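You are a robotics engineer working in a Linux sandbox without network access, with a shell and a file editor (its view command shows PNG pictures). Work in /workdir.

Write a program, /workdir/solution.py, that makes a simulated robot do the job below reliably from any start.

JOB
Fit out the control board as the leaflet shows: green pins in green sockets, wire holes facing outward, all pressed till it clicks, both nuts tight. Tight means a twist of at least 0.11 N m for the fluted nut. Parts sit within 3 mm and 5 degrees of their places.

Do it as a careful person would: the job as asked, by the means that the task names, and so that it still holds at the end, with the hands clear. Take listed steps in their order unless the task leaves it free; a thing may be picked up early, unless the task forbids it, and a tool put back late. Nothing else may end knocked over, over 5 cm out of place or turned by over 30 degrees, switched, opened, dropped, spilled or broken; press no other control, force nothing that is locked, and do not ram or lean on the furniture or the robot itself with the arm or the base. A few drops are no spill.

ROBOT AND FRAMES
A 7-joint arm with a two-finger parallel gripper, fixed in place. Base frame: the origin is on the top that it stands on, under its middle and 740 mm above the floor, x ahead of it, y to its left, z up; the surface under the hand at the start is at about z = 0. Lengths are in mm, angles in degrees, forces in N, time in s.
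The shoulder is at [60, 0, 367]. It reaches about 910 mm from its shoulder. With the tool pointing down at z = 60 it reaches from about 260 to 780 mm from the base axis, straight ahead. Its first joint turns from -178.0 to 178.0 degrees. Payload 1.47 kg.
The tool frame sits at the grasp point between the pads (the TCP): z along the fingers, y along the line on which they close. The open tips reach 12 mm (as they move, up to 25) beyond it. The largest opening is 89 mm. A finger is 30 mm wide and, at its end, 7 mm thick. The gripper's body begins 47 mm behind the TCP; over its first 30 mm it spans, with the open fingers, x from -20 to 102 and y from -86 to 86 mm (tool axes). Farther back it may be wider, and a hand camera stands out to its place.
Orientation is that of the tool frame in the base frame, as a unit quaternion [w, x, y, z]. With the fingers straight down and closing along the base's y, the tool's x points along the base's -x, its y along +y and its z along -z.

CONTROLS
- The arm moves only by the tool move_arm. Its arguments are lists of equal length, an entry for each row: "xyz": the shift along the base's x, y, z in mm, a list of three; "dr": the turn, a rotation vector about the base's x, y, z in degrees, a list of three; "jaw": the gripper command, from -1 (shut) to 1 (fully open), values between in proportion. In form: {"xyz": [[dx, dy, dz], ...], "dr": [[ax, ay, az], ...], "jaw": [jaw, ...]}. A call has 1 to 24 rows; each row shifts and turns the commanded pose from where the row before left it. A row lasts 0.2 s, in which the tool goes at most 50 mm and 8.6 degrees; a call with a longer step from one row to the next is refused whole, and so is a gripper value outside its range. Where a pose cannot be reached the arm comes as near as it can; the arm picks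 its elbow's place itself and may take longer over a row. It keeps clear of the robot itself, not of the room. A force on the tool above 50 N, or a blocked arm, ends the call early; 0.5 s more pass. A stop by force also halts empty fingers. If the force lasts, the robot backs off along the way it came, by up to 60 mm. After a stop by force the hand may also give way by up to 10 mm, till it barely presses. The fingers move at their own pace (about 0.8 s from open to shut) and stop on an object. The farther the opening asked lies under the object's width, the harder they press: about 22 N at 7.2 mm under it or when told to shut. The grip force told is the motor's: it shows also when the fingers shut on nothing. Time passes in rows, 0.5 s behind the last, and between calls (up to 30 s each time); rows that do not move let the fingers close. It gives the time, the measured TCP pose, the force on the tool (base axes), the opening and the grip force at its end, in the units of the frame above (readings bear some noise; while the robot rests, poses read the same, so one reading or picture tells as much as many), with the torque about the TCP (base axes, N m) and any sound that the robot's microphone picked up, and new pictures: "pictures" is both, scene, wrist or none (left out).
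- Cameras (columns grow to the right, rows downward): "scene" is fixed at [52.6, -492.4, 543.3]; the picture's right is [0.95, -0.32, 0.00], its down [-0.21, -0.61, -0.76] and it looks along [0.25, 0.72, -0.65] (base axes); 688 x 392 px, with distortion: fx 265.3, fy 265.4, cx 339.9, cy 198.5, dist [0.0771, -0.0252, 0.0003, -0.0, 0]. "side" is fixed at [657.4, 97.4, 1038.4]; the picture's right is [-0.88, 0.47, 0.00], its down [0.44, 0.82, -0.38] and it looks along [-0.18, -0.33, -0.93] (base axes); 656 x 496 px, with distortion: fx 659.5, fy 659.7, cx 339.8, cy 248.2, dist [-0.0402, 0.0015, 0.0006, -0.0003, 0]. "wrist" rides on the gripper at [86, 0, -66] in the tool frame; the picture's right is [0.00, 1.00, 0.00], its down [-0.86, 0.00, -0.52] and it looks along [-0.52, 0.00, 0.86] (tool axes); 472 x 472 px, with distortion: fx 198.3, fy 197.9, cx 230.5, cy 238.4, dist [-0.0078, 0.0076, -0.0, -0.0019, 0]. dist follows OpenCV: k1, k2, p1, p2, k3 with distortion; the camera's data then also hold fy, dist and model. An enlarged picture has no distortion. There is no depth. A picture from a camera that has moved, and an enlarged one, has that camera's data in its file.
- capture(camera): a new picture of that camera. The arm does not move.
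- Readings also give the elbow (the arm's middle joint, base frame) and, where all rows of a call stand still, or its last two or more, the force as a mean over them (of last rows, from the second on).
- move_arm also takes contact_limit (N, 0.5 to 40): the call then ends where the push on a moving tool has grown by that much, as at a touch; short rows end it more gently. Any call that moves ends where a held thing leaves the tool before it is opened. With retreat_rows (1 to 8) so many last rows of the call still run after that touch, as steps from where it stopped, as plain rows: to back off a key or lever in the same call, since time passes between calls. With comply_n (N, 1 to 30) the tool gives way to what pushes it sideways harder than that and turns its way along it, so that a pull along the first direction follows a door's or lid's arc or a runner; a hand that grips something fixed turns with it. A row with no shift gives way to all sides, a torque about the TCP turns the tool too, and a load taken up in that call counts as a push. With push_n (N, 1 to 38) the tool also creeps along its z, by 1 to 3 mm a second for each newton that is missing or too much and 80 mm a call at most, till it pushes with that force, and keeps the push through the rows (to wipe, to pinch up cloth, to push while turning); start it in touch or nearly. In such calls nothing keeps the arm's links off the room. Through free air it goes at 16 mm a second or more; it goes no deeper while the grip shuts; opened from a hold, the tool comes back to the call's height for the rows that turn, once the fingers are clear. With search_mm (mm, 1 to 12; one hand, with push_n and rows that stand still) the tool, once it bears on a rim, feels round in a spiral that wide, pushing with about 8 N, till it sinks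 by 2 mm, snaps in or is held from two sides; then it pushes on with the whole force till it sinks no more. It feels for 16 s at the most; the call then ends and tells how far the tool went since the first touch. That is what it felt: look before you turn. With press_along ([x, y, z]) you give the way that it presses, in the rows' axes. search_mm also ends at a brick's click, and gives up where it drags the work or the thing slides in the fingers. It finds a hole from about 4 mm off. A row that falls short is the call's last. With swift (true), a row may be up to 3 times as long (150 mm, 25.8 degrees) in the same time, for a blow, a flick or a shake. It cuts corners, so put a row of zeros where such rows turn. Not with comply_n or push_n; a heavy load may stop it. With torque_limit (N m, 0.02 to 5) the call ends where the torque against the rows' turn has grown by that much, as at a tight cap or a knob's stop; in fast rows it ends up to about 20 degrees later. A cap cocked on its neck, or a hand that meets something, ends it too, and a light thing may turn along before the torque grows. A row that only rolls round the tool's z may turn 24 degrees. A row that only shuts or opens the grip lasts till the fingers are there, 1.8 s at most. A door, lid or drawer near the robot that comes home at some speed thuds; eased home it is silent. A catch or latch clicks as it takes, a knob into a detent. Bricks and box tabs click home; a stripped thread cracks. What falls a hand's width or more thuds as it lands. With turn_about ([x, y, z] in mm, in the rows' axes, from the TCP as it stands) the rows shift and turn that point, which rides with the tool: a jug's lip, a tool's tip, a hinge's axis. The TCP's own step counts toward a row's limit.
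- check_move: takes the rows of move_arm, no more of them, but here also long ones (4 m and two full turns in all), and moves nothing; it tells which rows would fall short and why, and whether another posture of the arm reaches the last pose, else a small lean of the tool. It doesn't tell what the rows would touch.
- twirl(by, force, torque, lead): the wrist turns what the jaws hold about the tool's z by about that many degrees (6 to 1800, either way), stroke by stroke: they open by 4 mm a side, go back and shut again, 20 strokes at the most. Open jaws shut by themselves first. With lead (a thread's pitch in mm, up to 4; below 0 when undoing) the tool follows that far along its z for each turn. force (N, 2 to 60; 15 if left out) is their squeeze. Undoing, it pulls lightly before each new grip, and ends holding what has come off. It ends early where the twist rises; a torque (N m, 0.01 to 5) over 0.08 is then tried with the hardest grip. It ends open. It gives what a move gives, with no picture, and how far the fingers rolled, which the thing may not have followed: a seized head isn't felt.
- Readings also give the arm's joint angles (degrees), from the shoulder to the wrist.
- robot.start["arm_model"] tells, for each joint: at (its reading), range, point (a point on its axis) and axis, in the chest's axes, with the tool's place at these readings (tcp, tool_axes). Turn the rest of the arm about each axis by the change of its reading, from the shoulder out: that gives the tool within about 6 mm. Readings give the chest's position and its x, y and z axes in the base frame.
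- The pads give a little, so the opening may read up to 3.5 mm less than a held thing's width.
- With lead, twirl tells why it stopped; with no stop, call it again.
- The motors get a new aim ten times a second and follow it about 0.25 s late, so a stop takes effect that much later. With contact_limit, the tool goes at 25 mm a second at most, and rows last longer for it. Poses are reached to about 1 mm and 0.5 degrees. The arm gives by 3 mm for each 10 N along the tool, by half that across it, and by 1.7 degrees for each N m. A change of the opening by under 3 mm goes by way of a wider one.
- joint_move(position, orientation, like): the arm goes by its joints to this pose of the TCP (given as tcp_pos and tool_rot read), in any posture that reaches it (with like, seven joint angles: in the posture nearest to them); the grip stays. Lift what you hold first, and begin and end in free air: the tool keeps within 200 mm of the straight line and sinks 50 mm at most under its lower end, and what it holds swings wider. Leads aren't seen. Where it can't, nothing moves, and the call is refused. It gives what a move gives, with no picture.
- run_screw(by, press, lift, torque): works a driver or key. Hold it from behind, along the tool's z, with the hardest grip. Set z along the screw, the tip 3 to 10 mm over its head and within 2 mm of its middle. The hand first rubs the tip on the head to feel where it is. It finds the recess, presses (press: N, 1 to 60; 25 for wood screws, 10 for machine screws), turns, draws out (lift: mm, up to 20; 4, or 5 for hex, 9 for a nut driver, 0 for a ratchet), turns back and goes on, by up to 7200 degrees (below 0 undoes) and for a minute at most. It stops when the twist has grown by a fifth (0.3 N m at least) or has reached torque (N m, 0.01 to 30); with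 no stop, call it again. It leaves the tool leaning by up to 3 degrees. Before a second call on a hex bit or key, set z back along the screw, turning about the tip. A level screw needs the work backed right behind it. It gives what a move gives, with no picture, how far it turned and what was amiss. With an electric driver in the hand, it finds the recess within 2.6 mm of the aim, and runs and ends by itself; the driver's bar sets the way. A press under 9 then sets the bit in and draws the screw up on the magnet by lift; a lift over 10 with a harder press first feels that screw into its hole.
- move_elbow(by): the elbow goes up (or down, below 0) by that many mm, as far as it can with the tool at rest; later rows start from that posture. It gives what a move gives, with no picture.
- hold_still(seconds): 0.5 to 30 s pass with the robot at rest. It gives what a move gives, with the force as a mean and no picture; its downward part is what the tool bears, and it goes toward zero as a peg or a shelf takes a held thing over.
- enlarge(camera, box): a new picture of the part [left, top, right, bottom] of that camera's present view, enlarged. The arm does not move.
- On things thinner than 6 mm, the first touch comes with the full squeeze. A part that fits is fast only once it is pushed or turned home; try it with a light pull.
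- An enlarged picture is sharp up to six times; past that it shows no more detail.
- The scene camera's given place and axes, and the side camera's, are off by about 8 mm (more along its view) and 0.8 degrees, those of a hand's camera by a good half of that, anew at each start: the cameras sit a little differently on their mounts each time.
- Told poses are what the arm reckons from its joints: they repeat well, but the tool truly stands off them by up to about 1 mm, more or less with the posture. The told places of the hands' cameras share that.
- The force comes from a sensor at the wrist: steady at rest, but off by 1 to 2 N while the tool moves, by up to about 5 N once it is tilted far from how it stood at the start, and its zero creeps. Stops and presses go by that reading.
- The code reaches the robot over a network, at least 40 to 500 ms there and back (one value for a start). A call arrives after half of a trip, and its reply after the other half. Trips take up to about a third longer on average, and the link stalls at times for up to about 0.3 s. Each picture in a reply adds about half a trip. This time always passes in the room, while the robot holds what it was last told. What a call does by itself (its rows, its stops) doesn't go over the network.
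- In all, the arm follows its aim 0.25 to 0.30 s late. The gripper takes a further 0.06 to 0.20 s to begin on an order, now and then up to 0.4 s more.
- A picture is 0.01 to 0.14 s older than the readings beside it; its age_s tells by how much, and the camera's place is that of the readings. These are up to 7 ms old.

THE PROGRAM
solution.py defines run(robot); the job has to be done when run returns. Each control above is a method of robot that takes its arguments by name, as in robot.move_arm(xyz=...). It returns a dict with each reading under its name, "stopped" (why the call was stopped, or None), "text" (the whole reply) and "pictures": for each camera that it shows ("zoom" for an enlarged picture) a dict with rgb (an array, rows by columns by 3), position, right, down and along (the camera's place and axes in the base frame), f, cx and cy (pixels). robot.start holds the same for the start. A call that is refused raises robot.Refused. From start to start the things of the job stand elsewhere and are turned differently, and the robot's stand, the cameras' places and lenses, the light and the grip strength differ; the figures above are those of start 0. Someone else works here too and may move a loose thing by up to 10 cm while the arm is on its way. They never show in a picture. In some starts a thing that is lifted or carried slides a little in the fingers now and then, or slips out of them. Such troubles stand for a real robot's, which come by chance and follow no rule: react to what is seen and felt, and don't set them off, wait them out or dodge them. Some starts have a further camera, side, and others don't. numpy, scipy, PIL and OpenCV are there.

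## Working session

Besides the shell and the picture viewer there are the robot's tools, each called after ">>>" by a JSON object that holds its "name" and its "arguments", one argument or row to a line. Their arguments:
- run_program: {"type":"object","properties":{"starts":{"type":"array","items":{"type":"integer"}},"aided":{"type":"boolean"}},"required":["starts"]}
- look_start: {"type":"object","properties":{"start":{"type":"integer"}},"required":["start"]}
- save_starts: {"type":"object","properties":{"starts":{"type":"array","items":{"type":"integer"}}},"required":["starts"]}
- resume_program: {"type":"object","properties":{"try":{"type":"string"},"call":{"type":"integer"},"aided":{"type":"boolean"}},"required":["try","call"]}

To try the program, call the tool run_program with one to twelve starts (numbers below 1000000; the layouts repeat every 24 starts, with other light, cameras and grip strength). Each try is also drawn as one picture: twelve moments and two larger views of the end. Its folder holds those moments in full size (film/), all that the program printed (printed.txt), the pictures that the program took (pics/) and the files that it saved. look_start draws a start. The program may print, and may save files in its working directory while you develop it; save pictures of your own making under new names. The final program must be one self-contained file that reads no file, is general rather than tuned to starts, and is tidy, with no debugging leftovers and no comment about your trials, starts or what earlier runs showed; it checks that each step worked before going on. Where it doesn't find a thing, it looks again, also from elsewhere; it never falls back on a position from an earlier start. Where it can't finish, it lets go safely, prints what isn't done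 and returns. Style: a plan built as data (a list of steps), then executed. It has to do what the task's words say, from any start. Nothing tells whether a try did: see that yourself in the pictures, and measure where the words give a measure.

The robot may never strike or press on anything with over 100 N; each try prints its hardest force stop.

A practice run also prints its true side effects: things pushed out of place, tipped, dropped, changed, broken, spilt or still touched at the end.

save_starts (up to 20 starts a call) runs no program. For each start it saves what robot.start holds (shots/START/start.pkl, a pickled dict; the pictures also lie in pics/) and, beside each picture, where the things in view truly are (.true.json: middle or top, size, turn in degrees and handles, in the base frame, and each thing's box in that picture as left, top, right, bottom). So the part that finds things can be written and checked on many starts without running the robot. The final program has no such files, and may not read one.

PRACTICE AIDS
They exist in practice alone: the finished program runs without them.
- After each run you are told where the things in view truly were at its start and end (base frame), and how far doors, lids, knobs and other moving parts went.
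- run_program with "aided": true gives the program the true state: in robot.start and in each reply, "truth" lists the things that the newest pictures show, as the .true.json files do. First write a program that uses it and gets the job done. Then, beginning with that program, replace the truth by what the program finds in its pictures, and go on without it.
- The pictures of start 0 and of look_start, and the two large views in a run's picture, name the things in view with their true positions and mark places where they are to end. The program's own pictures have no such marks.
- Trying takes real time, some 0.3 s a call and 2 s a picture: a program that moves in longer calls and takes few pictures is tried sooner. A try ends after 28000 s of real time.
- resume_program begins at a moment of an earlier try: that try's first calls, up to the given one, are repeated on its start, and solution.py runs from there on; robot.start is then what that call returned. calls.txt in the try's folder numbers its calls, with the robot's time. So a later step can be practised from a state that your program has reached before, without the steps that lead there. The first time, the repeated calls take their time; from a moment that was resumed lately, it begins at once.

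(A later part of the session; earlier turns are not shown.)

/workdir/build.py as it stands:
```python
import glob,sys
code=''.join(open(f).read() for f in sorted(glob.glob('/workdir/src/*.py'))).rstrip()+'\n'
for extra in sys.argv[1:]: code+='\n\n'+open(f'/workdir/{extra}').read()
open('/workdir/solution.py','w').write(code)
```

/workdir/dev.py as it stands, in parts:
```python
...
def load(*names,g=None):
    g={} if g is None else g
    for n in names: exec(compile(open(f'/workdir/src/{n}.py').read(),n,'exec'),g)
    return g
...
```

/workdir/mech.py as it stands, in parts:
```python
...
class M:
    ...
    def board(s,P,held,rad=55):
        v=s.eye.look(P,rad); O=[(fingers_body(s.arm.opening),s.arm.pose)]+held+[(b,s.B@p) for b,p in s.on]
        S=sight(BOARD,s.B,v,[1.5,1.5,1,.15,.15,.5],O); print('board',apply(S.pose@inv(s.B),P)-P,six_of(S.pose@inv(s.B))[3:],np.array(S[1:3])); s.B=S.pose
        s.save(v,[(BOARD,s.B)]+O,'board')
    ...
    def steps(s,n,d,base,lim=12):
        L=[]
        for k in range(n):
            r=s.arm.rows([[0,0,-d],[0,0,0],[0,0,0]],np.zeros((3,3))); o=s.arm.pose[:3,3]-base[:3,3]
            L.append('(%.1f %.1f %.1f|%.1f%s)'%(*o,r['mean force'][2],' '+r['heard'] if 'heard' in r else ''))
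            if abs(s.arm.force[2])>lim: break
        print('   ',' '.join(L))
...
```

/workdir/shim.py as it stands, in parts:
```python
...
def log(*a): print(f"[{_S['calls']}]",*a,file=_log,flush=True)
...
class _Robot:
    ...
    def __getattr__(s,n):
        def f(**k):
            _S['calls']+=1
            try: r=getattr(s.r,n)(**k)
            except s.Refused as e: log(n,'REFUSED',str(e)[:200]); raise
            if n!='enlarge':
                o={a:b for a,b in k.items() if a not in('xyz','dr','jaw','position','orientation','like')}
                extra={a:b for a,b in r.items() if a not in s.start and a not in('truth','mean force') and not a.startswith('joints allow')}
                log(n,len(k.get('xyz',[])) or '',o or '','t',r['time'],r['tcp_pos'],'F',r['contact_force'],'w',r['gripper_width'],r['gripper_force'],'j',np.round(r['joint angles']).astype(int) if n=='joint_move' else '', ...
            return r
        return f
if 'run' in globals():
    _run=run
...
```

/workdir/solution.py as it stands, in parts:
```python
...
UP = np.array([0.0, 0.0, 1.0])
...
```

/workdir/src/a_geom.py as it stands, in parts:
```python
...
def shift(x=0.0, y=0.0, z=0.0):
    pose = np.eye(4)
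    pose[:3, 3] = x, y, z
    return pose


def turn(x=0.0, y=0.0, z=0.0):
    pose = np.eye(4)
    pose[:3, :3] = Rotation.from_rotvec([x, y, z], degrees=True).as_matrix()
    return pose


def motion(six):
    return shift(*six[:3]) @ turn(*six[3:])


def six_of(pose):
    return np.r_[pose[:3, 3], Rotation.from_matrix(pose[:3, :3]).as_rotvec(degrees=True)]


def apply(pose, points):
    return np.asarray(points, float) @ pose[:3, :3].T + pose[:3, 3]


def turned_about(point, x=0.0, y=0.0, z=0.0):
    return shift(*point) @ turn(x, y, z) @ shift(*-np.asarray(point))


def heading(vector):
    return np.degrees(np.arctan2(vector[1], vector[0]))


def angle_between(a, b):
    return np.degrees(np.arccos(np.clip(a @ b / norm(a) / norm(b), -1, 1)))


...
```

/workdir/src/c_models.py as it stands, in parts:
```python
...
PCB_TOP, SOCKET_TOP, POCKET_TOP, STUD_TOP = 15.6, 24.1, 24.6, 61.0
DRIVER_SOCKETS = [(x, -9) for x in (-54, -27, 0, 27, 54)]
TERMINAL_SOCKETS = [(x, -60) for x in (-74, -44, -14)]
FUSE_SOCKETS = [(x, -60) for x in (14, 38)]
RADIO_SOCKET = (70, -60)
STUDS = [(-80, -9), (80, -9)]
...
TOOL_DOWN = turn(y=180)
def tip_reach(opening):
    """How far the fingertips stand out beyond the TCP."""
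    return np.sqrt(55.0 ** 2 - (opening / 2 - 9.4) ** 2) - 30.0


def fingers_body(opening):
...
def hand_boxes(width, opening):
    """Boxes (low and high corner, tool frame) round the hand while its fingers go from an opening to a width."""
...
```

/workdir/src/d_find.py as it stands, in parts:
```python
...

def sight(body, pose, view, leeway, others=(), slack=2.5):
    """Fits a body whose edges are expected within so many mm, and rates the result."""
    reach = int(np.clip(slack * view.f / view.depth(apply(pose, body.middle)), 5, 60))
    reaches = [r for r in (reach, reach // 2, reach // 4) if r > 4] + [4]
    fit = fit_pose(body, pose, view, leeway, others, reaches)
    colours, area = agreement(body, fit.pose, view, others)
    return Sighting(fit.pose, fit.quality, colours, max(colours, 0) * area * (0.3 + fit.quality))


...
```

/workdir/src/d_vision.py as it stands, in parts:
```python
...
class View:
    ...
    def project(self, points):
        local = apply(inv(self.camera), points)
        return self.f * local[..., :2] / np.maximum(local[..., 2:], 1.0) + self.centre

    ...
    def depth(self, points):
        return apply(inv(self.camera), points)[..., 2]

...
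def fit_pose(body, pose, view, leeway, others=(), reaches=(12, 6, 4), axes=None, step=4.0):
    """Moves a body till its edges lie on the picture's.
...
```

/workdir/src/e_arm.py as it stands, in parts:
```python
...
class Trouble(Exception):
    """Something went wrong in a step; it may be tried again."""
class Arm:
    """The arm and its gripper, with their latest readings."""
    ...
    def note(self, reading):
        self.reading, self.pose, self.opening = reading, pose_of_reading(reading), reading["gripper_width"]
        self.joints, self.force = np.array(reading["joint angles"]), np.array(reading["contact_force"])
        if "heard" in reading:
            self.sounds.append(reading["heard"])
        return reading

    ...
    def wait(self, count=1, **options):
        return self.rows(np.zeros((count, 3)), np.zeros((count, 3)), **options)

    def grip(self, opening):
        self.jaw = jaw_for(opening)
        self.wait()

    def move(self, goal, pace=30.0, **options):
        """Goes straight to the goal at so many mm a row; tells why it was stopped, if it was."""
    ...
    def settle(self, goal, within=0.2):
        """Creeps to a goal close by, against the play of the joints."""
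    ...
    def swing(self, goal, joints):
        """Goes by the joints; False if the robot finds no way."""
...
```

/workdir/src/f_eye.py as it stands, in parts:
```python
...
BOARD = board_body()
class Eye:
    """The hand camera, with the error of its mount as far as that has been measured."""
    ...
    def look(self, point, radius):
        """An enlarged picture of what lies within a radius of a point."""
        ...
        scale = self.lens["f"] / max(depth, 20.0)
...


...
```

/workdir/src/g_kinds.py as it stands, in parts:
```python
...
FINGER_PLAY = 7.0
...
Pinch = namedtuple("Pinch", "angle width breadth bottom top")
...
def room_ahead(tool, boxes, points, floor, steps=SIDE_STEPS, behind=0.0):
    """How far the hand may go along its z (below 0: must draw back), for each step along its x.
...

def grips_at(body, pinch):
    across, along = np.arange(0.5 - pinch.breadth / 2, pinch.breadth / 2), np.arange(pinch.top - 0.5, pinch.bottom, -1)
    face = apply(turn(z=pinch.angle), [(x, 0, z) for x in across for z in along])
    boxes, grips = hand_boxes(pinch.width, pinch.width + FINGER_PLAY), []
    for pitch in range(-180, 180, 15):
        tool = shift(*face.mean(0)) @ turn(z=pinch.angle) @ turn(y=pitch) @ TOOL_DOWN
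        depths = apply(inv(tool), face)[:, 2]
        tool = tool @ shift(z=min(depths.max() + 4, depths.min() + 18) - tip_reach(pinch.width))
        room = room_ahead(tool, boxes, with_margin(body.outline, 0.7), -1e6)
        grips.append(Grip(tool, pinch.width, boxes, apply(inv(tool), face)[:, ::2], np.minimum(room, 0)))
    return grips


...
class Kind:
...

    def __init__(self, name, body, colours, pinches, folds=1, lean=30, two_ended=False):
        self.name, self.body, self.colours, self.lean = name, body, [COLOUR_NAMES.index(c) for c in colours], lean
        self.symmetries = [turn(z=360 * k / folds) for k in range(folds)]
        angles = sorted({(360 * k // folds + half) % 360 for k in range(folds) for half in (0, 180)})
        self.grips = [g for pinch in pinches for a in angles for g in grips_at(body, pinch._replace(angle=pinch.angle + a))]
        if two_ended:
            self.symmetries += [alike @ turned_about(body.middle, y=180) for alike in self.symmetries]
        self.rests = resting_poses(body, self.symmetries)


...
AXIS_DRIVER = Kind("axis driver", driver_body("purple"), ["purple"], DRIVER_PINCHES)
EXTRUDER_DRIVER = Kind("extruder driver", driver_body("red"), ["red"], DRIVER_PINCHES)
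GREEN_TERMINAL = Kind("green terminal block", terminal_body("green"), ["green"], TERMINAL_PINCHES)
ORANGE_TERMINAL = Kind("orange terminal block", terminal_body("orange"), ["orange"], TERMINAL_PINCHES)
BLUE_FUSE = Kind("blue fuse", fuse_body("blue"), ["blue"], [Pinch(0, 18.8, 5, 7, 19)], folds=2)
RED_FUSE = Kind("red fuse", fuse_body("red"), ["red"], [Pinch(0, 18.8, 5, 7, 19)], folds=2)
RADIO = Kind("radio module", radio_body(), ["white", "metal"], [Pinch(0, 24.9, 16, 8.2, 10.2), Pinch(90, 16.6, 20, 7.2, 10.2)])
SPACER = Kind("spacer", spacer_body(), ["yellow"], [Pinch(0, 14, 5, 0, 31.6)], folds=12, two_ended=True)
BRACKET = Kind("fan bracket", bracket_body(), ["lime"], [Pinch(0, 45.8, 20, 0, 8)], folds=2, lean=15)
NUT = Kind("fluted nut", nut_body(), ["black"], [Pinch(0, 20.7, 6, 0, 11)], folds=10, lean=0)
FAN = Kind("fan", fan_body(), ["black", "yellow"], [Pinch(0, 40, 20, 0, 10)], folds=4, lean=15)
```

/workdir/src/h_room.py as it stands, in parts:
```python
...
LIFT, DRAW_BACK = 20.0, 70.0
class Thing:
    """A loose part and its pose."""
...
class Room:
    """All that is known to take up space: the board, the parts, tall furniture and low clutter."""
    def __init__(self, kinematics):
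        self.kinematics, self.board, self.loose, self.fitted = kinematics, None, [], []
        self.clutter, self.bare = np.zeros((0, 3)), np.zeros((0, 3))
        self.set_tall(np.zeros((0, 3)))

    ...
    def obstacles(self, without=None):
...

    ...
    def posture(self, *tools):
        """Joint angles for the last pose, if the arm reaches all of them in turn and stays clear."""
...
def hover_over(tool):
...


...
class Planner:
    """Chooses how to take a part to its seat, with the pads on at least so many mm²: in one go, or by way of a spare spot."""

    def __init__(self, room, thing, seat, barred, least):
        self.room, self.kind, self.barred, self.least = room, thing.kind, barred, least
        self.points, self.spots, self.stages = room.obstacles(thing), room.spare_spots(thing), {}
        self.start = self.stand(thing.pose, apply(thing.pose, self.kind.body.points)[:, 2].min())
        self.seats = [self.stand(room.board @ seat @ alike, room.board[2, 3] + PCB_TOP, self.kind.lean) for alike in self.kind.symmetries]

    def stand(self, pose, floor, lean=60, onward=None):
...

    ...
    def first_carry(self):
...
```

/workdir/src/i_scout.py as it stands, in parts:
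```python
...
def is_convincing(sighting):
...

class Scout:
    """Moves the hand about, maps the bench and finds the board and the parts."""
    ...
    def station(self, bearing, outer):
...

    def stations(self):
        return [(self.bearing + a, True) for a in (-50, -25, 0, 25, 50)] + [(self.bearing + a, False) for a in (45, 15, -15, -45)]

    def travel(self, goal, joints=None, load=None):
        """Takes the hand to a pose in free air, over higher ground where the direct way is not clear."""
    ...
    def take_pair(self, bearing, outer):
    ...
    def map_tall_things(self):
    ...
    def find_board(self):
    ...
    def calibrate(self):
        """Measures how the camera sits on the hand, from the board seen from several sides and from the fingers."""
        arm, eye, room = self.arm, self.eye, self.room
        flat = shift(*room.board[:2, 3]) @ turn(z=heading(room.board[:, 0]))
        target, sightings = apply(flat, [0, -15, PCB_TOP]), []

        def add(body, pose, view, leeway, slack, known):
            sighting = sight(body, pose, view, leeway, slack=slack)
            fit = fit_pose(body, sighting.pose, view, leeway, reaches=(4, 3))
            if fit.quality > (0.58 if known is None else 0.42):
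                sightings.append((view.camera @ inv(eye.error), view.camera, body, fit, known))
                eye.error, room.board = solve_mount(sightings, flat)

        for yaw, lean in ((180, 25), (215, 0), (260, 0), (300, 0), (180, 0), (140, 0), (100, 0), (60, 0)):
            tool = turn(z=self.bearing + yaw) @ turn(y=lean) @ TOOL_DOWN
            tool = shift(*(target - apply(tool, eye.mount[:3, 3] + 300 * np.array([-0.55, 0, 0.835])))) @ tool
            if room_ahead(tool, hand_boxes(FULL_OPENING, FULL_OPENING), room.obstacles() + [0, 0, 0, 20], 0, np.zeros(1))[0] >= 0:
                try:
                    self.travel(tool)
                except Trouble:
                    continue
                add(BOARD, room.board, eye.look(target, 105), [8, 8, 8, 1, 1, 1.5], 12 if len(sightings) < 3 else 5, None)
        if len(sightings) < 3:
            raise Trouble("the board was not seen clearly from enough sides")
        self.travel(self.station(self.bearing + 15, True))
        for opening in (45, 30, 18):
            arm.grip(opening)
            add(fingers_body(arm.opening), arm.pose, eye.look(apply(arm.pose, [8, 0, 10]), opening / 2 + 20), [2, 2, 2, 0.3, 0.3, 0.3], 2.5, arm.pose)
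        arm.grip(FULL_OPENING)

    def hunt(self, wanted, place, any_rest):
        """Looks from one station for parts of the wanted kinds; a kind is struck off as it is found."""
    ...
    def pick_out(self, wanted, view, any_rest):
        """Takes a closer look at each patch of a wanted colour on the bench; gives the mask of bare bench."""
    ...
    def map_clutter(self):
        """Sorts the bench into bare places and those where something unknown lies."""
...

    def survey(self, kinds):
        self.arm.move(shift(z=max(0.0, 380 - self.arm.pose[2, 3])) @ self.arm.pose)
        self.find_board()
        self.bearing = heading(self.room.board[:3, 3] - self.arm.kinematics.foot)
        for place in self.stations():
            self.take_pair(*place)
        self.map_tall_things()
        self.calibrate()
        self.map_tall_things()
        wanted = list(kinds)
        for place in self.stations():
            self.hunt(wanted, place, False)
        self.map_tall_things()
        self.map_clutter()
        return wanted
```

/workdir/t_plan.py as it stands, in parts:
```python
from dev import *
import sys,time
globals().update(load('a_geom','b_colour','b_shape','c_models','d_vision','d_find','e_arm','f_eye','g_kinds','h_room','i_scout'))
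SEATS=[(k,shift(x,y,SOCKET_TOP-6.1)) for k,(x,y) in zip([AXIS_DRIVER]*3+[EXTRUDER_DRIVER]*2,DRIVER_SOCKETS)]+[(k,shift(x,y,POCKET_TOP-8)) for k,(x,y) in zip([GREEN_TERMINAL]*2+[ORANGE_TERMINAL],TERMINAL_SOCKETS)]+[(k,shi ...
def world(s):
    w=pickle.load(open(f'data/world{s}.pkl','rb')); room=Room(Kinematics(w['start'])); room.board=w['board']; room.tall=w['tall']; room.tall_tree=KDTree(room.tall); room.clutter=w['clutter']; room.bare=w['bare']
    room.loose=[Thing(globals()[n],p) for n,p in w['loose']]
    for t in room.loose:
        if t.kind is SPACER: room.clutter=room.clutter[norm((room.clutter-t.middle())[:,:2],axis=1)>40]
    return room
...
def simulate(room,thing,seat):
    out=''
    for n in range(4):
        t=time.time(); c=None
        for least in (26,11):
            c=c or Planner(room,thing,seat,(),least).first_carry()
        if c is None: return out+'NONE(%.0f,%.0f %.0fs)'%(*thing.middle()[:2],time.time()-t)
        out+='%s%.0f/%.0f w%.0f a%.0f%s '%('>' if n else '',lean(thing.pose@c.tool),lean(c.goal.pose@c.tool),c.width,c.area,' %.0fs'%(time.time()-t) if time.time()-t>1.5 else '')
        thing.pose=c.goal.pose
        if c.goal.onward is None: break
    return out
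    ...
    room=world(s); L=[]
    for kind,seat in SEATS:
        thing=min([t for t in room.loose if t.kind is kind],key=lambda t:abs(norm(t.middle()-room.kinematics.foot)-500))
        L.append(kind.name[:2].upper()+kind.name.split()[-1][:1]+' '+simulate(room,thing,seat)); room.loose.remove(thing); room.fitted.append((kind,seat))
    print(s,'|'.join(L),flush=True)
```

View /workdir/tmp/a.png

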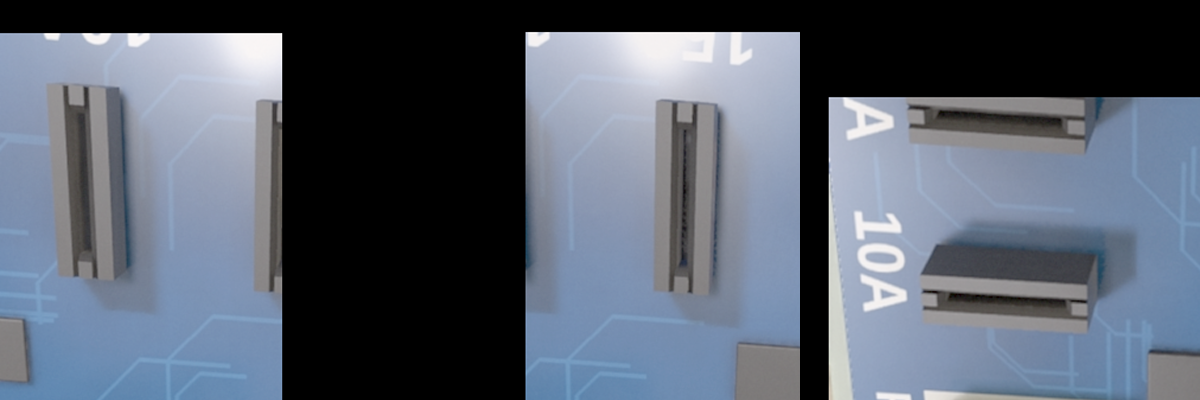

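```bash
cd /workdir; python3 - <<'E'
s=open('src/d_find.py').read()
s=s.replace("def sight(body, pose, view, leeway, others=(), slack=2.5):","def sight(body, pose, view, leeway, others=(), slack=2.5, axes=None):").replace("fit = fit_pose(body, pose, view, leeway, others, reaches)","fit = fit_pose(body, pose, view, leeway, others, reaches, axes)")
open('src/d_find.py','w').write(s)
s=open('src/g_kinds.py').read()
s=s.replace('''def grips_at(body, pinch):''','''def grips_at(body, pinch, stride):''').replace("for pitch in range(-180, 180, 15):","for pitch in range(-180, 180, stride):")
s=s.replace("def __init__(self, name, body, colours, pinches, folds=1, lean=30, two_ended=False):","def __init__(self, name, body, colours, pinches, folds=1, lean=30, two_ended=False, stride=15):")
s=s.replace("grips_at(body, pinch._replace(angle=pinch.angle + a))]","grips_at(body, pinch._replace(angle=pinch.angle + a), stride)]")
s=s.replace("[Pinch(0, 18.8, 5, 7, 19)], folds=2)","[Pinch(0, 18.8, 5, 7, 19)], folds=2, stride=5)")
open('src/g_kinds.py','w').write(s)
s=open('src/h_room.py').read()
s=s.replace("def __init__(self, room, thing, seat, barred, least):","def __init__(self, room, thing, offers, barred, least):")
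s=s.replace("self.seats = [self.stand(room.board @ seat @ alike, room.board[2, 3] + PCB_TOP, self.kind.lean) for alike in self.kind.symmetries]",
"self.seats = [self.stand(room.board @ offer @ alike, room.board[2, 3] + PCB_TOP, self.kind.lean)\n                      for offer in offers for alike in self.kind.symmetries]")
open('src/h_room.py','w').write(s)
s=open('src/i_scout.py').read()
old=s[s.index('    def survey('):]
new='''    def seek(self, wanted, near):
        """Looks again for parts: first round a place, then from every station, however they may lie."""
        for yaw in (180, 220, 140, 260, 100):
            try:
                self.travel(self.viewpoint(near, heading(near - self.arm.kinematics.foot) + yaw, 15, 360))
            except Trouble:
                continue
            view = self.eye.look(near, 160)
            for any_rest in (False, True):
                self.pick_out(wanted, view, any_rest)
            break
        for place in self.stations():
            if wanted:
                self.hunt(wanted, place, True)

    def survey(self, kinds):
        self.arm.move(shift(z=max(0.0, 380 - self.arm.pose[2, 3])) @ self.arm.pose)
        self.find_board()
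        self.bearing = heading(self.room.board[:3, 3] - self.arm.kinematics.foot)
        for place in self.stations():
            self.take_pair(*place)
        self.map_tall_things()
        self.calibrate()
        self.map_tall_things()
        wanted = list(kinds)
        for place in self.stations():
            self.hunt(wanted, place, False)
        self.map_tall_things()
        self.map_clutter()
        return wanted


'''
s=s.replace(old,new)
s=s.replace('''    def stations(self):''','''    def viewpoint(self, target, yaw, lean, distance):
        tool = turn(z=yaw) @ turn(y=lean) @ TOOL_DOWN
        return shift(*(target - apply(tool @ self.eye.mount, [0, 0, distance]))) @ tool

    def stations(self):''')
s=s.replace('''            tool = turn(z=self.bearing + yaw) @ turn(y=lean) @ TOOL_DOWN
            tool = shift(*(target - apply(tool, eye.mount[:3, 3] + 300 * np.array([-0.55, 0, 0.835])))) @ tool
''','''            tool = self.viewpoint(target, self.bearing + yaw, lean, 300)
''')
open('src/i_scout.py','w').write(s)
E
cat > src/j_hand.py <<'E'
# ---------------------------------------------------------------- picking up and setting down

SQUEEZE = 8.0
ON_BENCH, IN_HAND = [3, 3, 0.3, 0.3, 0.3, 4], [2.5, 0.4, 2.5, 1, 4, 1]


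class Hold:
    """A part in the fingers: its pose in the tool frame, and where the camera makes it out to be."""

    def __init__(self, thing, width, pose, seen):
        self.thing, self.body, self.width, self.pose, self.seen = thing, thing.kind.body, width, pose, seen

    def tool_for(self, pose):
        return pose @ inv(self.pose)


class Hand:
    """Takes parts from the bench and moves them about, by sight and touch."""

    def __init__(self, robot):
        self.arm = Arm(robot)
        self.eye, self.room = Eye(robot, self.arm), Room(self.arm.kinematics)
        self.scout, self.hold = Scout(self.arm, self.eye, self.room), None

    def scene(self, without=None):
        return [(fingers_body(self.arm.opening), self.arm.pose)] + self.room.scene(without)

    def look_at(self, body, pose):
        return self.eye.look(apply(pose, body.middle), 1.15 * body.radius + 5)

    def hover(self, tool):
        joints = self.room.posture(tool, hover_over(tool))
        if joints is None:
            raise Trouble("the place is out of reach")
        self.scout.travel(hover_over(tool), joints, self.hold and apply(self.hold.pose, self.hold.body.points))

    def feel_way(self, goal):
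        if self.arm.move(goal, pace=5, contact_limit=4) or self.arm.settle(goal):
            raise Trouble(f"the hand was stopped: {self.arm.reading['stopped']}")

    def lower(self, height, force):
        """Goes down gently to a height of the TCP; True if it met that force on the way."""
        return self.arm.move(shift(z=height - self.arm.pose[2, 3]) @ self.arm.pose, pace=0.8, contact_limit=force) is not None

    def look_again(self, thing, slack):
        body = thing.kind.body
        sighting = sight(body, thing.pose, self.look_at(body, thing.pose), ON_BENCH, self.scene(thing), slack)
        if not is_convincing(sighting):
            self.room.loose.remove(thing)
            self.room.lost.append(thing)
            raise Trouble(f"the {thing.kind.name} is not where it was seen")
        thing.pose = sighting.pose

    def pick_up(self, thing, carry):
        arm, body = self.arm, thing.kind.body
        self.hover(thing.pose @ carry.tool)
        arm.grip(carry.width + FINGER_PLAY)
        self.look_again(thing, 4)
        self.feel_way(thing.pose @ carry.tool @ shift(z=-28))
        self.look_again(thing, 2)
        goal = thing.pose @ carry.tool
        self.feel_way(shift(z=3) @ goal)
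        lowest = apply(goal, fingers_body(carry.width).points)[:, 2].min() - apply(thing.pose, body.points)[:, 2].min()
        if self.lower(goal[2, 3] - (2.5 if lowest < 1.5 else 0), 2.5):
            arm.move(shift(z=0.2 + tip_reach(carry.width) - tip_reach(arm.opening)) @ arm.pose)
        arm.grip(carry.width - SQUEEZE)
        if abs(arm.opening - carry.width) > 2:
            raise Trouble(f"the fingers closed to {arm.opening:.0f} mm, not on the {thing.kind.name}")
        centred = carry.tool @ motion(six_of(inv(goal) @ arm.pose) * [1, 0, 1, 0, 1, 0])
        view, others = self.look_at(body, thing.pose), self.scene(thing)
        standing = sight(body, arm.pose @ inv(centred), view, [1.5, 1.5, 0.03, 0.1, 0.1, 1.5], others, 1.5)
        seen = sight(body, standing.pose, view, IN_HAND, others, 0.8, arm.pose)
        self.room.loose.remove(thing)
        self.hold = Hold(thing, arm.opening, inv(arm.pose) @ standing.pose, inv(arm.pose) @ seen.pose)
        lifted = hover_over(arm.pose)
        if arm.move(shift(z=LIFT) @ arm.pose, pace=8) or arm.move(lifted, pace=15) or not self.is_holding():
            raise Trouble(f"the {thing.kind.name} did not come up with the hand")

    def is_holding(self):
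        return self.hold is not None and self.arm.opening > self.hold.width - 0.75 * SQUEEZE

    def check_hold(self):
        """Looks how the part sits in the fingers, and follows it if it has slid."""
        arm, hold = self.arm, self.hold
        if not self.is_holding():
            raise Trouble(f"the {hold.thing.kind.name} has slipped out of the fingers")
        before = arm.pose @ hold.seen
        view, others = self.look_at(hold.body, before), self.scene()
        best = sight(hold.body, before, view, IN_HAND, others, 2, arm.pose)
        if self.drift(view, before, best.pose) < 0.4 and is_convincing(best):
            return
        middle = apply(hold.seen, hold.body.middle)
        for sag, pitch in product((0, 3, 6), (0, -15, 15, -30, 30)):
            guess = shift(z=-sag) @ arm.pose @ turned_about(middle, y=pitch) @ hold.seen
            other = sight(hold.body, guess, view, [3, 0.4, 3, 1, 8, 1], others, 3, arm.pose)
            best = max(best, other, key=lambda s: s.quality + 0.3 * s.agreement)
        if not is_convincing(best):
            raise Trouble(f"the {hold.thing.kind.name} can't be made out in the fingers")
        seen = inv(arm.pose) @ best.pose
        hold.pose, hold.seen = seen @ inv(hold.seen) @ hold.pose, seen

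    def drift(self, view, before, after):
        """How far the held part has moved across the picture, in mm."""
        points = [apply(pose, self.hold.body.points) for pose in (before, after)]
        return (norm(view.project(points[0]) - view.project(points[1]), axis=1) * view.depth(points[0]) / view.f).mean()

    def let_go(self):
        """Opens the fingers and draws the hand back; gives the pose in which the part was left."""
        pose = self.arm.pose @ self.hold.pose
        self.arm.grip(self.hold.width + FINGER_PLAY)
        self.hold = None
        self.draw_back()
        return pose

    def draw_back(self):
        away = hover_over(self.arm.pose)
        self.arm.move(self.arm.pose @ shift(z=-25), pace=8)
        self.arm.move(away)

    def set_down(self, pose):
        thing = self.hold.thing
        self.hover(self.hold.tool_for(pose))
        self.check_hold()
        goal = self.hold.tool_for(pose)
        self.feel_way(shift(z=LIFT) @ goal)
        self.feel_way(shift(z=4) @ goal)
        self.lower(goal[2, 3] - 3, 2.5)
        self.let_go()
        thing.pose = pose
        self.room.loose.append(thing)
        self.look_again(thing, 4)


E
cat > src/k_fit.py <<'E'
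# ---------------------------------------------------------------- fitting parts

# seat: the part's pose on the board. rise: how far above that it first meets its socket or stud.
# offers: the poses up to which the fingers must be able to bring it.
Step = namedtuple("Step", "name kind seat rise finish offers")
TIGHT = 0.15


class Fitter(Hand):
    """Carries out the steps of the plan, and tries again where one goes wrong."""

    def check_board(self, point, radius, slack):
        room, hold = self.room, self.hold
        others = self.scene()[:1] + room.scene()[1:] + ([(hold.body, self.arm.pose @ hold.pose)] if hold else [])
        flat = shift(*room.board[:2, 3]) @ turn(z=heading(room.board[:, 0]))
        sighting = sight(BOARD, flat, self.eye.look(point, radius), [2, 2, 1, 0.15, 0.15, 0.7], others, slack)
        if sighting.quality < 0.35 or sighting.agreement < 0.4:
            raise Trouble("the board is not where it was seen")
        room.board = sighting.pose

    def line_up(self, step, offer):
        """Brings the held part to just above its place; gives the height of the TCP when it is home."""
        above = shift(z=step.seat[2, 3] + step.rise - apply(offer, self.hold.body.points)[:, 2].min()) @ offer
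        for gap in (None, 6):
            if gap:
                self.feel_way(self.hold.tool_for(self.room.board @ shift(z=gap) @ above))
            self.check_hold()
            self.check_board(apply(self.room.board @ above, [0, 0, 0]), max(55, step.kind.body.radius + 10), 2 if gap else 5)
        self.feel_way(self.hold.tool_for(self.room.board @ shift(z=2) @ above))
        return self.arm.pose[2, 3] - 2 - step.rise

    def start_in(self, step, offer, force):
        """Lowers the held part into its socket or onto its stud, feeling round if it lands on the rim."""
        arm = self.arm
        home = self.line_up(step, offer)
        arm.sounds.clear()
        self.lower(home - 5, force)
        if not arm.sounds and arm.pose[2, 3] - home > step.rise - 2:
            arm.wait(4, push_n=force, search_mm=3, press_along=[0, 0, -1])
            self.lower(home - 5, force / 2)
        if not arm.sounds and arm.pose[2, 3] - home > step.rise - 2:
            raise Trouble("the part found no way in")

    def click_in(self, step, offer):
        self.start_in(step, offer, 9)
        self.let_go()
        if not self.arm.sounds:
            self.press_home(step)

    def press_home(self, step):
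        """Presses on the part's top with the closed fingertips."""
        arm, room, body = self.arm, self.room, step.kind.body
        opening = max(0.0, 2 * body.high[:2].min() - 16)
        top = room.board @ step.seat @ shift(z=body.high[2] + tip_reach(opening))
        tools = [top @ turn(z=yaw) @ TOOL_DOWN for yaw in (0, 180, 90, 270)]
        tools = [tool for tool in tools if room.posture(tool, hover_over(tool)) is not None
                 and room_ahead(tool, hand_boxes(opening, opening), room.obstacles(), 0, np.zeros(1), DRAW_BACK)[0] > -0.3]
        if not tools:
            raise Trouble("there is no room to press the part")
        tool = min(tools, key=lambda tool: norm(six_of(inv(arm.pose) @ tool)[3:]))
        arm.grip(opening)
        self.hover(tool)
        self.feel_way(shift(z=step.rise + 2) @ tool)
        self.lower(tool[2, 3] - 7, 14)
        self.draw_back()
        if not arm.sounds:
            raise Trouble("no click was heard")

    def slip_on(self, step, offer):
        self.start_in(step, offer, 5)
        self.let_go()

    def screw_on(self, step, offer):
        arm = self.arm
        home = self.line_up(step, offer)
        self.lower(home, 3)
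        for _ in range(4):
            arm.note(arm.robot.twirl(by=900, force=15, torque=TIGHT, lead=0.8))
            if arm.reading["stopped"]:
                break
        self.let_go()

    def check_fitted(self, step):
        body, pose = step.kind.body, self.room.board @ step.seat
        self.check_board(apply(pose, [0, 0, 0]), max(55, body.radius + 10), 2)
        pose = self.room.board @ step.seat
        sighting = sight(body, pose, self.look_at(body, pose), [0.3, 0.3, 2, 1, 1, 1], self.scene())
        if sighting.quality + 0.3 * sighting.agreement < 0.5:
            raise Trouble("the part is not seen in its place")

    def choose(self, step, barred):
        things = [thing for thing in self.room.loose if thing.kind is step.kind]
        things.sort(key=lambda thing: abs(norm(thing.middle() - self.arm.kinematics.foot) - 500))
        for thing, least in product(things, (step.kind.firm, 11)):
            carry = Planner(self.room, thing, step.offers, barred, least).first_carry()
            if carry:
                return thing, carry
        raise Trouble(f"no way was found to take a {step.kind.name}")

    def attempt(self, step, barred):
        for _ in range(5):
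            thing, carry = self.choose(step, barred)
            goal = inv(self.room.board) @ carry.goal.pose
            self.pick_up(thing, carry)
            if carry.goal.onward is None:
                self.hover(self.hold.tool_for(carry.goal.pose))
                step.finish(self, step, goal)
                self.check_fitted(step)
                self.room.fitted.append((step.kind, step.seat))
                return
            self.set_down(carry.goal.pose)
        raise Trouble("the part could not be brought into a fit grip")

    def recover(self):
        hold = self.hold
        if self.is_holding():
            self.arm.move(shift(z=60) @ self.arm.pose, pace=10)
            self.set_down(hold.thing.pose)
        else:
            self.hold = None
            self.arm.grip(self.arm.opening + FINGER_PLAY)
            self.draw_back()
            if hold:
                self.room.lost.append(Thing(hold.thing.kind, self.arm.pose * [1, 1, 1, 1]))
        for thing in self.room.lost[:]:
            self.room.lost.remove(thing)
            self.scout.seek([thing.kind], thing.middle() * [1, 1, 0])

    def carry_out(self, step):
        for _ in range(2):
            try:
                self.attempt(step, ())
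                return True
            except Trouble as trouble:
                print(f"{step.name}: {trouble}")
            try:
                self.recover()
            except Trouble as trouble:
                print(f"{step.name}: {trouble}")
        return False


E
cat > src/l_plan.py <<'E'
# ---------------------------------------------------------------- the plan

def step(name, kind, place, height, rise, finish, offers=(np.eye(4),)):
    seat = shift(*place, height)
    return Step(name, kind, seat, rise, finish, [seat @ offer for offer in offers])


def module(name, kind, socket):
    return step(name, kind, socket, SOCKET_TOP - 6.1, 6.1, Fitter.click_in)


def terminal(name, kind, socket):
    return step(name, kind, socket, POCKET_TOP - 8, 8, Fitter.click_in)


def fuse(name, kind, socket):
    return step(name, kind, socket, POCKET_TOP - 6.7, 6.7, Fitter.click_in, [shift(z=3) @ turn(y=a) for a in (-6, 6)])


BRACKET_MIDDLE, SPACER_TOP = np.mean(STUDS, axis=0), PCB_TOP + 31.8
BRACKET_TOP = SPACER_TOP + 8
PLAN = [
    module("driver in X", AXIS_DRIVER, DRIVER_SOCKETS[0]),
    module("driver in Y", AXIS_DRIVER, DRIVER_SOCKETS[1]),
    module("driver in Z", AXIS_DRIVER, DRIVER_SOCKETS[2]),
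    module("driver in E0", EXTRUDER_DRIVER, DRIVER_SOCKETS[3]),
    module("driver in E1", EXTRUDER_DRIVER, DRIVER_SOCKETS[4]),
    terminal("terminal block in IN", GREEN_TERMINAL, TERMINAL_SOCKETS[0]),
    terminal("terminal block in BED", GREEN_TERMINAL, TERMINAL_SOCKETS[1]),
    terminal("terminal block in HOT", ORANGE_TERMINAL, TERMINAL_SOCKETS[2]),
    fuse("fuse in 15A", BLUE_FUSE, FUSE_SOCKETS[0]),
    fuse("fuse in 10A", RED_FUSE, FUSE_SOCKETS[1]),
    module("radio module", RADIO, RADIO_SOCKET),
    step("first spacer", SPACER, STUDS[0], PCB_TOP, STUD_TOP - PCB_TOP, Fitter.slip_on),
    step("second spacer", SPACER, STUDS[1], PCB_TOP, STUD_TOP - PCB_TOP, Fitter.slip_on),
    step("fan bracket", BRACKET, BRACKET_MIDDLE, SPACER_TOP, STUD_TOP - SPACER_TOP, Fitter.slip_on),
    step("first nut", NUT, STUDS[0], BRACKET_TOP, STUD_TOP - BRACKET_TOP, Fitter.screw_on),
    step("second nut", NUT, STUDS[1], BRACKET_TOP, STUD_TOP - BRACKET_TOP, Fitter.screw_on),
    step("fan", FAN, BRACKET_MIDDLE, BRACKET_TOP, 5, Fitter.click_in),
]


def run(robot):
    fitter = Fitter(robot)
    fitter.scout.survey([step.kind for step in PLAN])
    for step in PLAN:
        if not fitter.carry_out(step):
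            print("not done:", step.name)
E
python3 - <<'E'
s=open('/workdir/src/h_room.py').read()
s=s.replace("self.loose, self.fitted = kinematics, None, [], []","self.loose, self.lost, self.fitted = kinematics, None, [], [], []")
open('/workdir/src/h_room.py','w').write(s)
s=open('/workdir/src/g_kinds.py').read()
s=s.replace("two_ended=False, stride=15):","two_ended=False, stride=15, firm=26):").replace("        self.symmetries = [turn(z=360","        self.firm = firm\n        self.symmetries = [turn(z=360").replace("folds=2, stride=5)","folds=2, stride=5, firm=17)")
open('/workdir/src/g_kinds.py','w').write(s)
s=open('/workdir/t_plan.py').read()
s=s.replace("'i_scout'))","'i_scout','j_hand','k_fit','l_plan'))")
s=s[:s.index('SEATS=')]+s[s.index('def world'):]
s=s.replace("for least in (26,11)","for least in (thing.kind.firm,11)").replace("for kind,seat in SEATS:","for st in PLAN:\n        kind,seat=st.kind,st.seat").replace("L.append(kind.name[:2].upper()+kind.name.split()[-1][:1]+' '+simulate(room,thing,seat));","L.append(kind.name[:2].upper()+kind.name.split()[-1][:1]+' '+simulate(room,thing,st.offers) if ONLY in kind.name else '');").replace("'|'.join(L)","'|'.join(filter(None,L))")
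s=s.replace("import sys,time","import sys,time,os\nONLY=os.environ.get('ONLY','')")
open('/workdir/t_plan.py','w').write(s)
E
export ONLY=fuse; (python3 t_plan.py 0 2 4 6 8 10 > tmp/p1.txt 2>&1 &  python3 t_plan.py 1 3 5 7 9 11 > tmp/p2.txt 2>&1; wait); cat tmp/p1.txt tmp/p2.txt
```

```text
0 BLf 0/0 w19 a36 >55/29 w19 a20 |REf 60/24 w19 a14 9s 
2 BLf 0/0 w19 a36 >50/34 w19 a19 |REf NONE(103,283 0s)
4 BLf 0/0 w19 a36 >55/29 w19 a20 |REf 0/0 w19 a36 9s >60/24 w19 a14 7s 
6 BLf 0/0 w19 a36 >50/34 w19 a19 |REf 60/24 w19 a14 8s 
8 BLf 50/34 w19 a19 |REf 60/24 w19 a14 9s 
10 BLf 50/34 w19 a19 |REf 40/40 w19 a19 2s >60/24 w19 a14 8s 
1 BLf 50/34 w19 a19 |REf 0/0 w19 a36 7s >60/24 w19 a14 7s 
3 BLf NONE(286,-142 0s)|REf 0/0 w19 a36 6s >60/24 w19 a14 9s 
5 BLf 0/0 w19 a36 >55/29 w19 a20 |REf 0/0 w19 a36 8s >60/24 w19 a14 9s 
7 BLf 55/29 w19 a20 |REf 0/0 w19 a36 7s >60/24 w19 a14 8s 
9 BLf 50/34 w19 a19 |REf 60/24 w19 a14 8s 
11 BLf 55/29 w19 a20 |REf NONE(170,-218 10s)
```

```bash
cd /workdir; cat > t_steps.py <<'E'
def _load(fitter,robot):
    import glob
    for f in glob.glob('/workdir/data/world*.pkl'):
        w=_pk.load(open(f,'rb'))
        if np.allclose(w['start']['tcp_pos'],robot.start['tcp_pos'],atol=.3) and np.allclose(w['start']['joint angles'],robot.start['joint angles'],atol=.3): break
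    else: raise SystemExit('no world')
    room=fitter.room; room.board=w['board']; room.tall=w['tall']; room.tall_tree=KDTree(room.tall); room.clutter=w['clutter']; room.bare=w['bare']
    room.loose=[Thing(globals()[n],p) for n,p in w['loose']]
    for t in room.loose:
        if t.kind is SPACER: room.clutter=room.clutter[norm((room.clutter-t.middle())[:,:2],axis=1)>40]
    fitter.eye.error=w['error']; fitter.eye.bench=w['bench']; fitter.scout.bearing=w['bearing']
    fitter.arm.move(shift(z=max(0.0, 380 - fitter.arm.pose[2, 3])) @ fitter.arm.pose)
    T=fitter.scout.station(w['bearing']+30,True); fitter.arm.swing(T,room.posture(T))
def run(robot):
    robot=_Robot(robot); t=_tm.time(); fitter=Fitter(robot); _load(fitter,robot)
    for k in eval(open('/workdir/steps.txt').read()):
        log('=====',PLAN[k].name); ok=fitter.carry_out(PLAN[k])
        if not ok: print('NOT DONE',PLAN[k].name)
    print('real %.0f'%(_tm.time()-t))
E
python3 - <<'E'
s=open('shim.py').read()
s=s.replace("if 'run' in globals():",'''def _trace(cls,name,fmt):
    f=getattr(cls,name)
    def g(s,*a,**k):
        t=_tm.time()
        try: r=f(s,*a,**k)
        except Trouble as e: log('!!',name,'TROUBLE',e); raise
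        log('--',name,fmt(s,a,r),'%.0fs'%(_tm.time()-t)); return r
    setattr(cls,name,g)
if 'Fitter' in globals():
    _ln=lambda T:'%.0f'%angle_between(T[:3,2],-UP)
    _trace(Fitter,'choose',lambda s,a,r:f"{a[0].name}: at {r[0].middle()} lean {_ln(r[0].pose@r[1].tool)}/{_ln(r[1].goal.pose@r[1].tool)} w {r[1].width} area {r[1].area:.0f} {'STAGE' if r[1].goal.onward else ''}")
    _trace(Hand,'pick_up',lambda s,a,r:f"vs plan {six_of(s.hold.pose@a[1].tool)} bias {apply(s.hold.seen,s.hold.body.middle)-apply(s.hold.pose,s.hold.body.middle)}")
    _trace(Fitter,'line_up',lambda s,a,r:f"home {r}")
    _trace(Hand,'set_down',lambda s,a,r:"")
    _trace(Fitter,'attempt',lambda s,a,r:"DONE "+a[0].name)
if 'run' in globals():''')
s=s.replace("(r['stopped'] or '')[:60],extra or '')","(r['stopped'] or '')[:60],extra or '',r['text'] if n=='twirl' or 'search_mm' in k else '')")
open('shim.py','w').write(s)
E
echo "[8,9,10,11,12,13,14,15,16]" > steps.txt; python3 build.py shim.py t_steps.py
```

```text
(no output)
```

>>> {"name": "run_program", "arguments": {
  "starts": [1]
}}

```text
start 1: the program ran to its end; ended at 936 s after 458 calls; force stops 0; side effects: none; picture: runs/015_start1/film.png
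truly, at the start (base frame, mm): control board middle [497.0, -333.0, 31.0], turned 177.0 degrees; tall spacer middle [660.0, -336.0, 16.0], turned 76.0 degrees; tall spacer middle [612.0, -101.0, 16.0], turned -170.0 degrees; fan bracket middle [337.0, -342.0, 7.0], turned -93.0 degrees; axis driver middle [647.0, -267.0, 11.0], turned 148.0 degrees; axis driver middle [741.0, -359.0, 11.0], turned -122.0 degrees; axis driver middle [637.0, -186.0, 11.0], turned 101.0 degrees; extruder driver middle [699.0, -156.0, 11.0], turned 7.0 degrees; extruder driver middle [658.0, -47.0, 11.0], turned -164.0 degrees; radio module middle [724.0, -287.0, 7.0], turned -161.0 degrees; terminal block middle [207.0, -251.0, 12.0], turned -122.0 degrees; terminal block middle [393.0, -160.0, 12.0], turned 118.0 degrees; terminal block middle [588.0, -147.0, 12.0], turned 119.0 degrees; flat fuse middle [363.0, -21.0, 3.0], turned -20.0 degrees; flat fuse middle [544.0, -172.0, 3.0], turned -106.0 degrees; fluted nut middle [156.0, -205.0, 6.0], turned 75.0 degrees
truly, at the end (base frame, mm): control board middle [498.0, -334.0, 31.0], turned 177.0 degrees; tall spacer middle [419.0, -320.0, 32.0], turned 73.0 degrees; tall spacer middle [578.0, -327.0, 32.0], turned 156.0 degrees; fan bracket middle [499.0, -324.0, 54.0], turned -3.0 degrees; axis driver middle [647.0, -267.0, 11.0], turned 148.0 degrees; axis driver middle [741.0, -359.0, 11.0], turned -122.0 degrees; axis driver middle [637.0, -186.0, 11.0], turned 101.0 degrees; extruder driver middle [699.0, -156.0, 11.0], turned 7.0 degrees; extruder driver middle [658.0, -47.0, 11.0], turned -164.0 degrees; radio module middle [725.0, -286.0, 7.0], turned -161.0 degrees; terminal block middle [207.0, -251.0, 12.0], turned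 -122.0 degrees; terminal block middle [393.0, -160.0, 12.0], turned 118.0 degrees; terminal block middle [588.0, -147.0, 12.0], turned 119.0 degrees; flat fuse middle [584.0, -96.0, 3.0], turned -92.0 degrees; flat fuse middle [768.0, -250.0, 3.0], turned -163.0 degrees; fluted nut middle [418.0, -320.0, 61.0], turned 58.0 degrees
fuse in 15A: the blue fuse can't be made out in the fingers
fuse in 15A: the blue fuse can't be made out in the fingers
fuse in 15A: no way was found to take a blue fuse
fuse in 15A: the blue fuse can't be made out in the fingers
NOT DONE fuse in 15A
fuse in 10A: no clear way was found
fuse in 10A: the hand was stopped: stopped in row 11: the arm was blocked (hand on something outside); the commanded pose is now the measured one
fuse in 10A: no way was found to take a red fuse
fuse in 10A: the place is out of reach
NOT DONE fuse in 10A
radio module: no clear way was found
radio module: the place is out of reach
radio module: the radio module is not where it was seen
radio module: the place is out of reach
NOT DONE radio module
real 617
```

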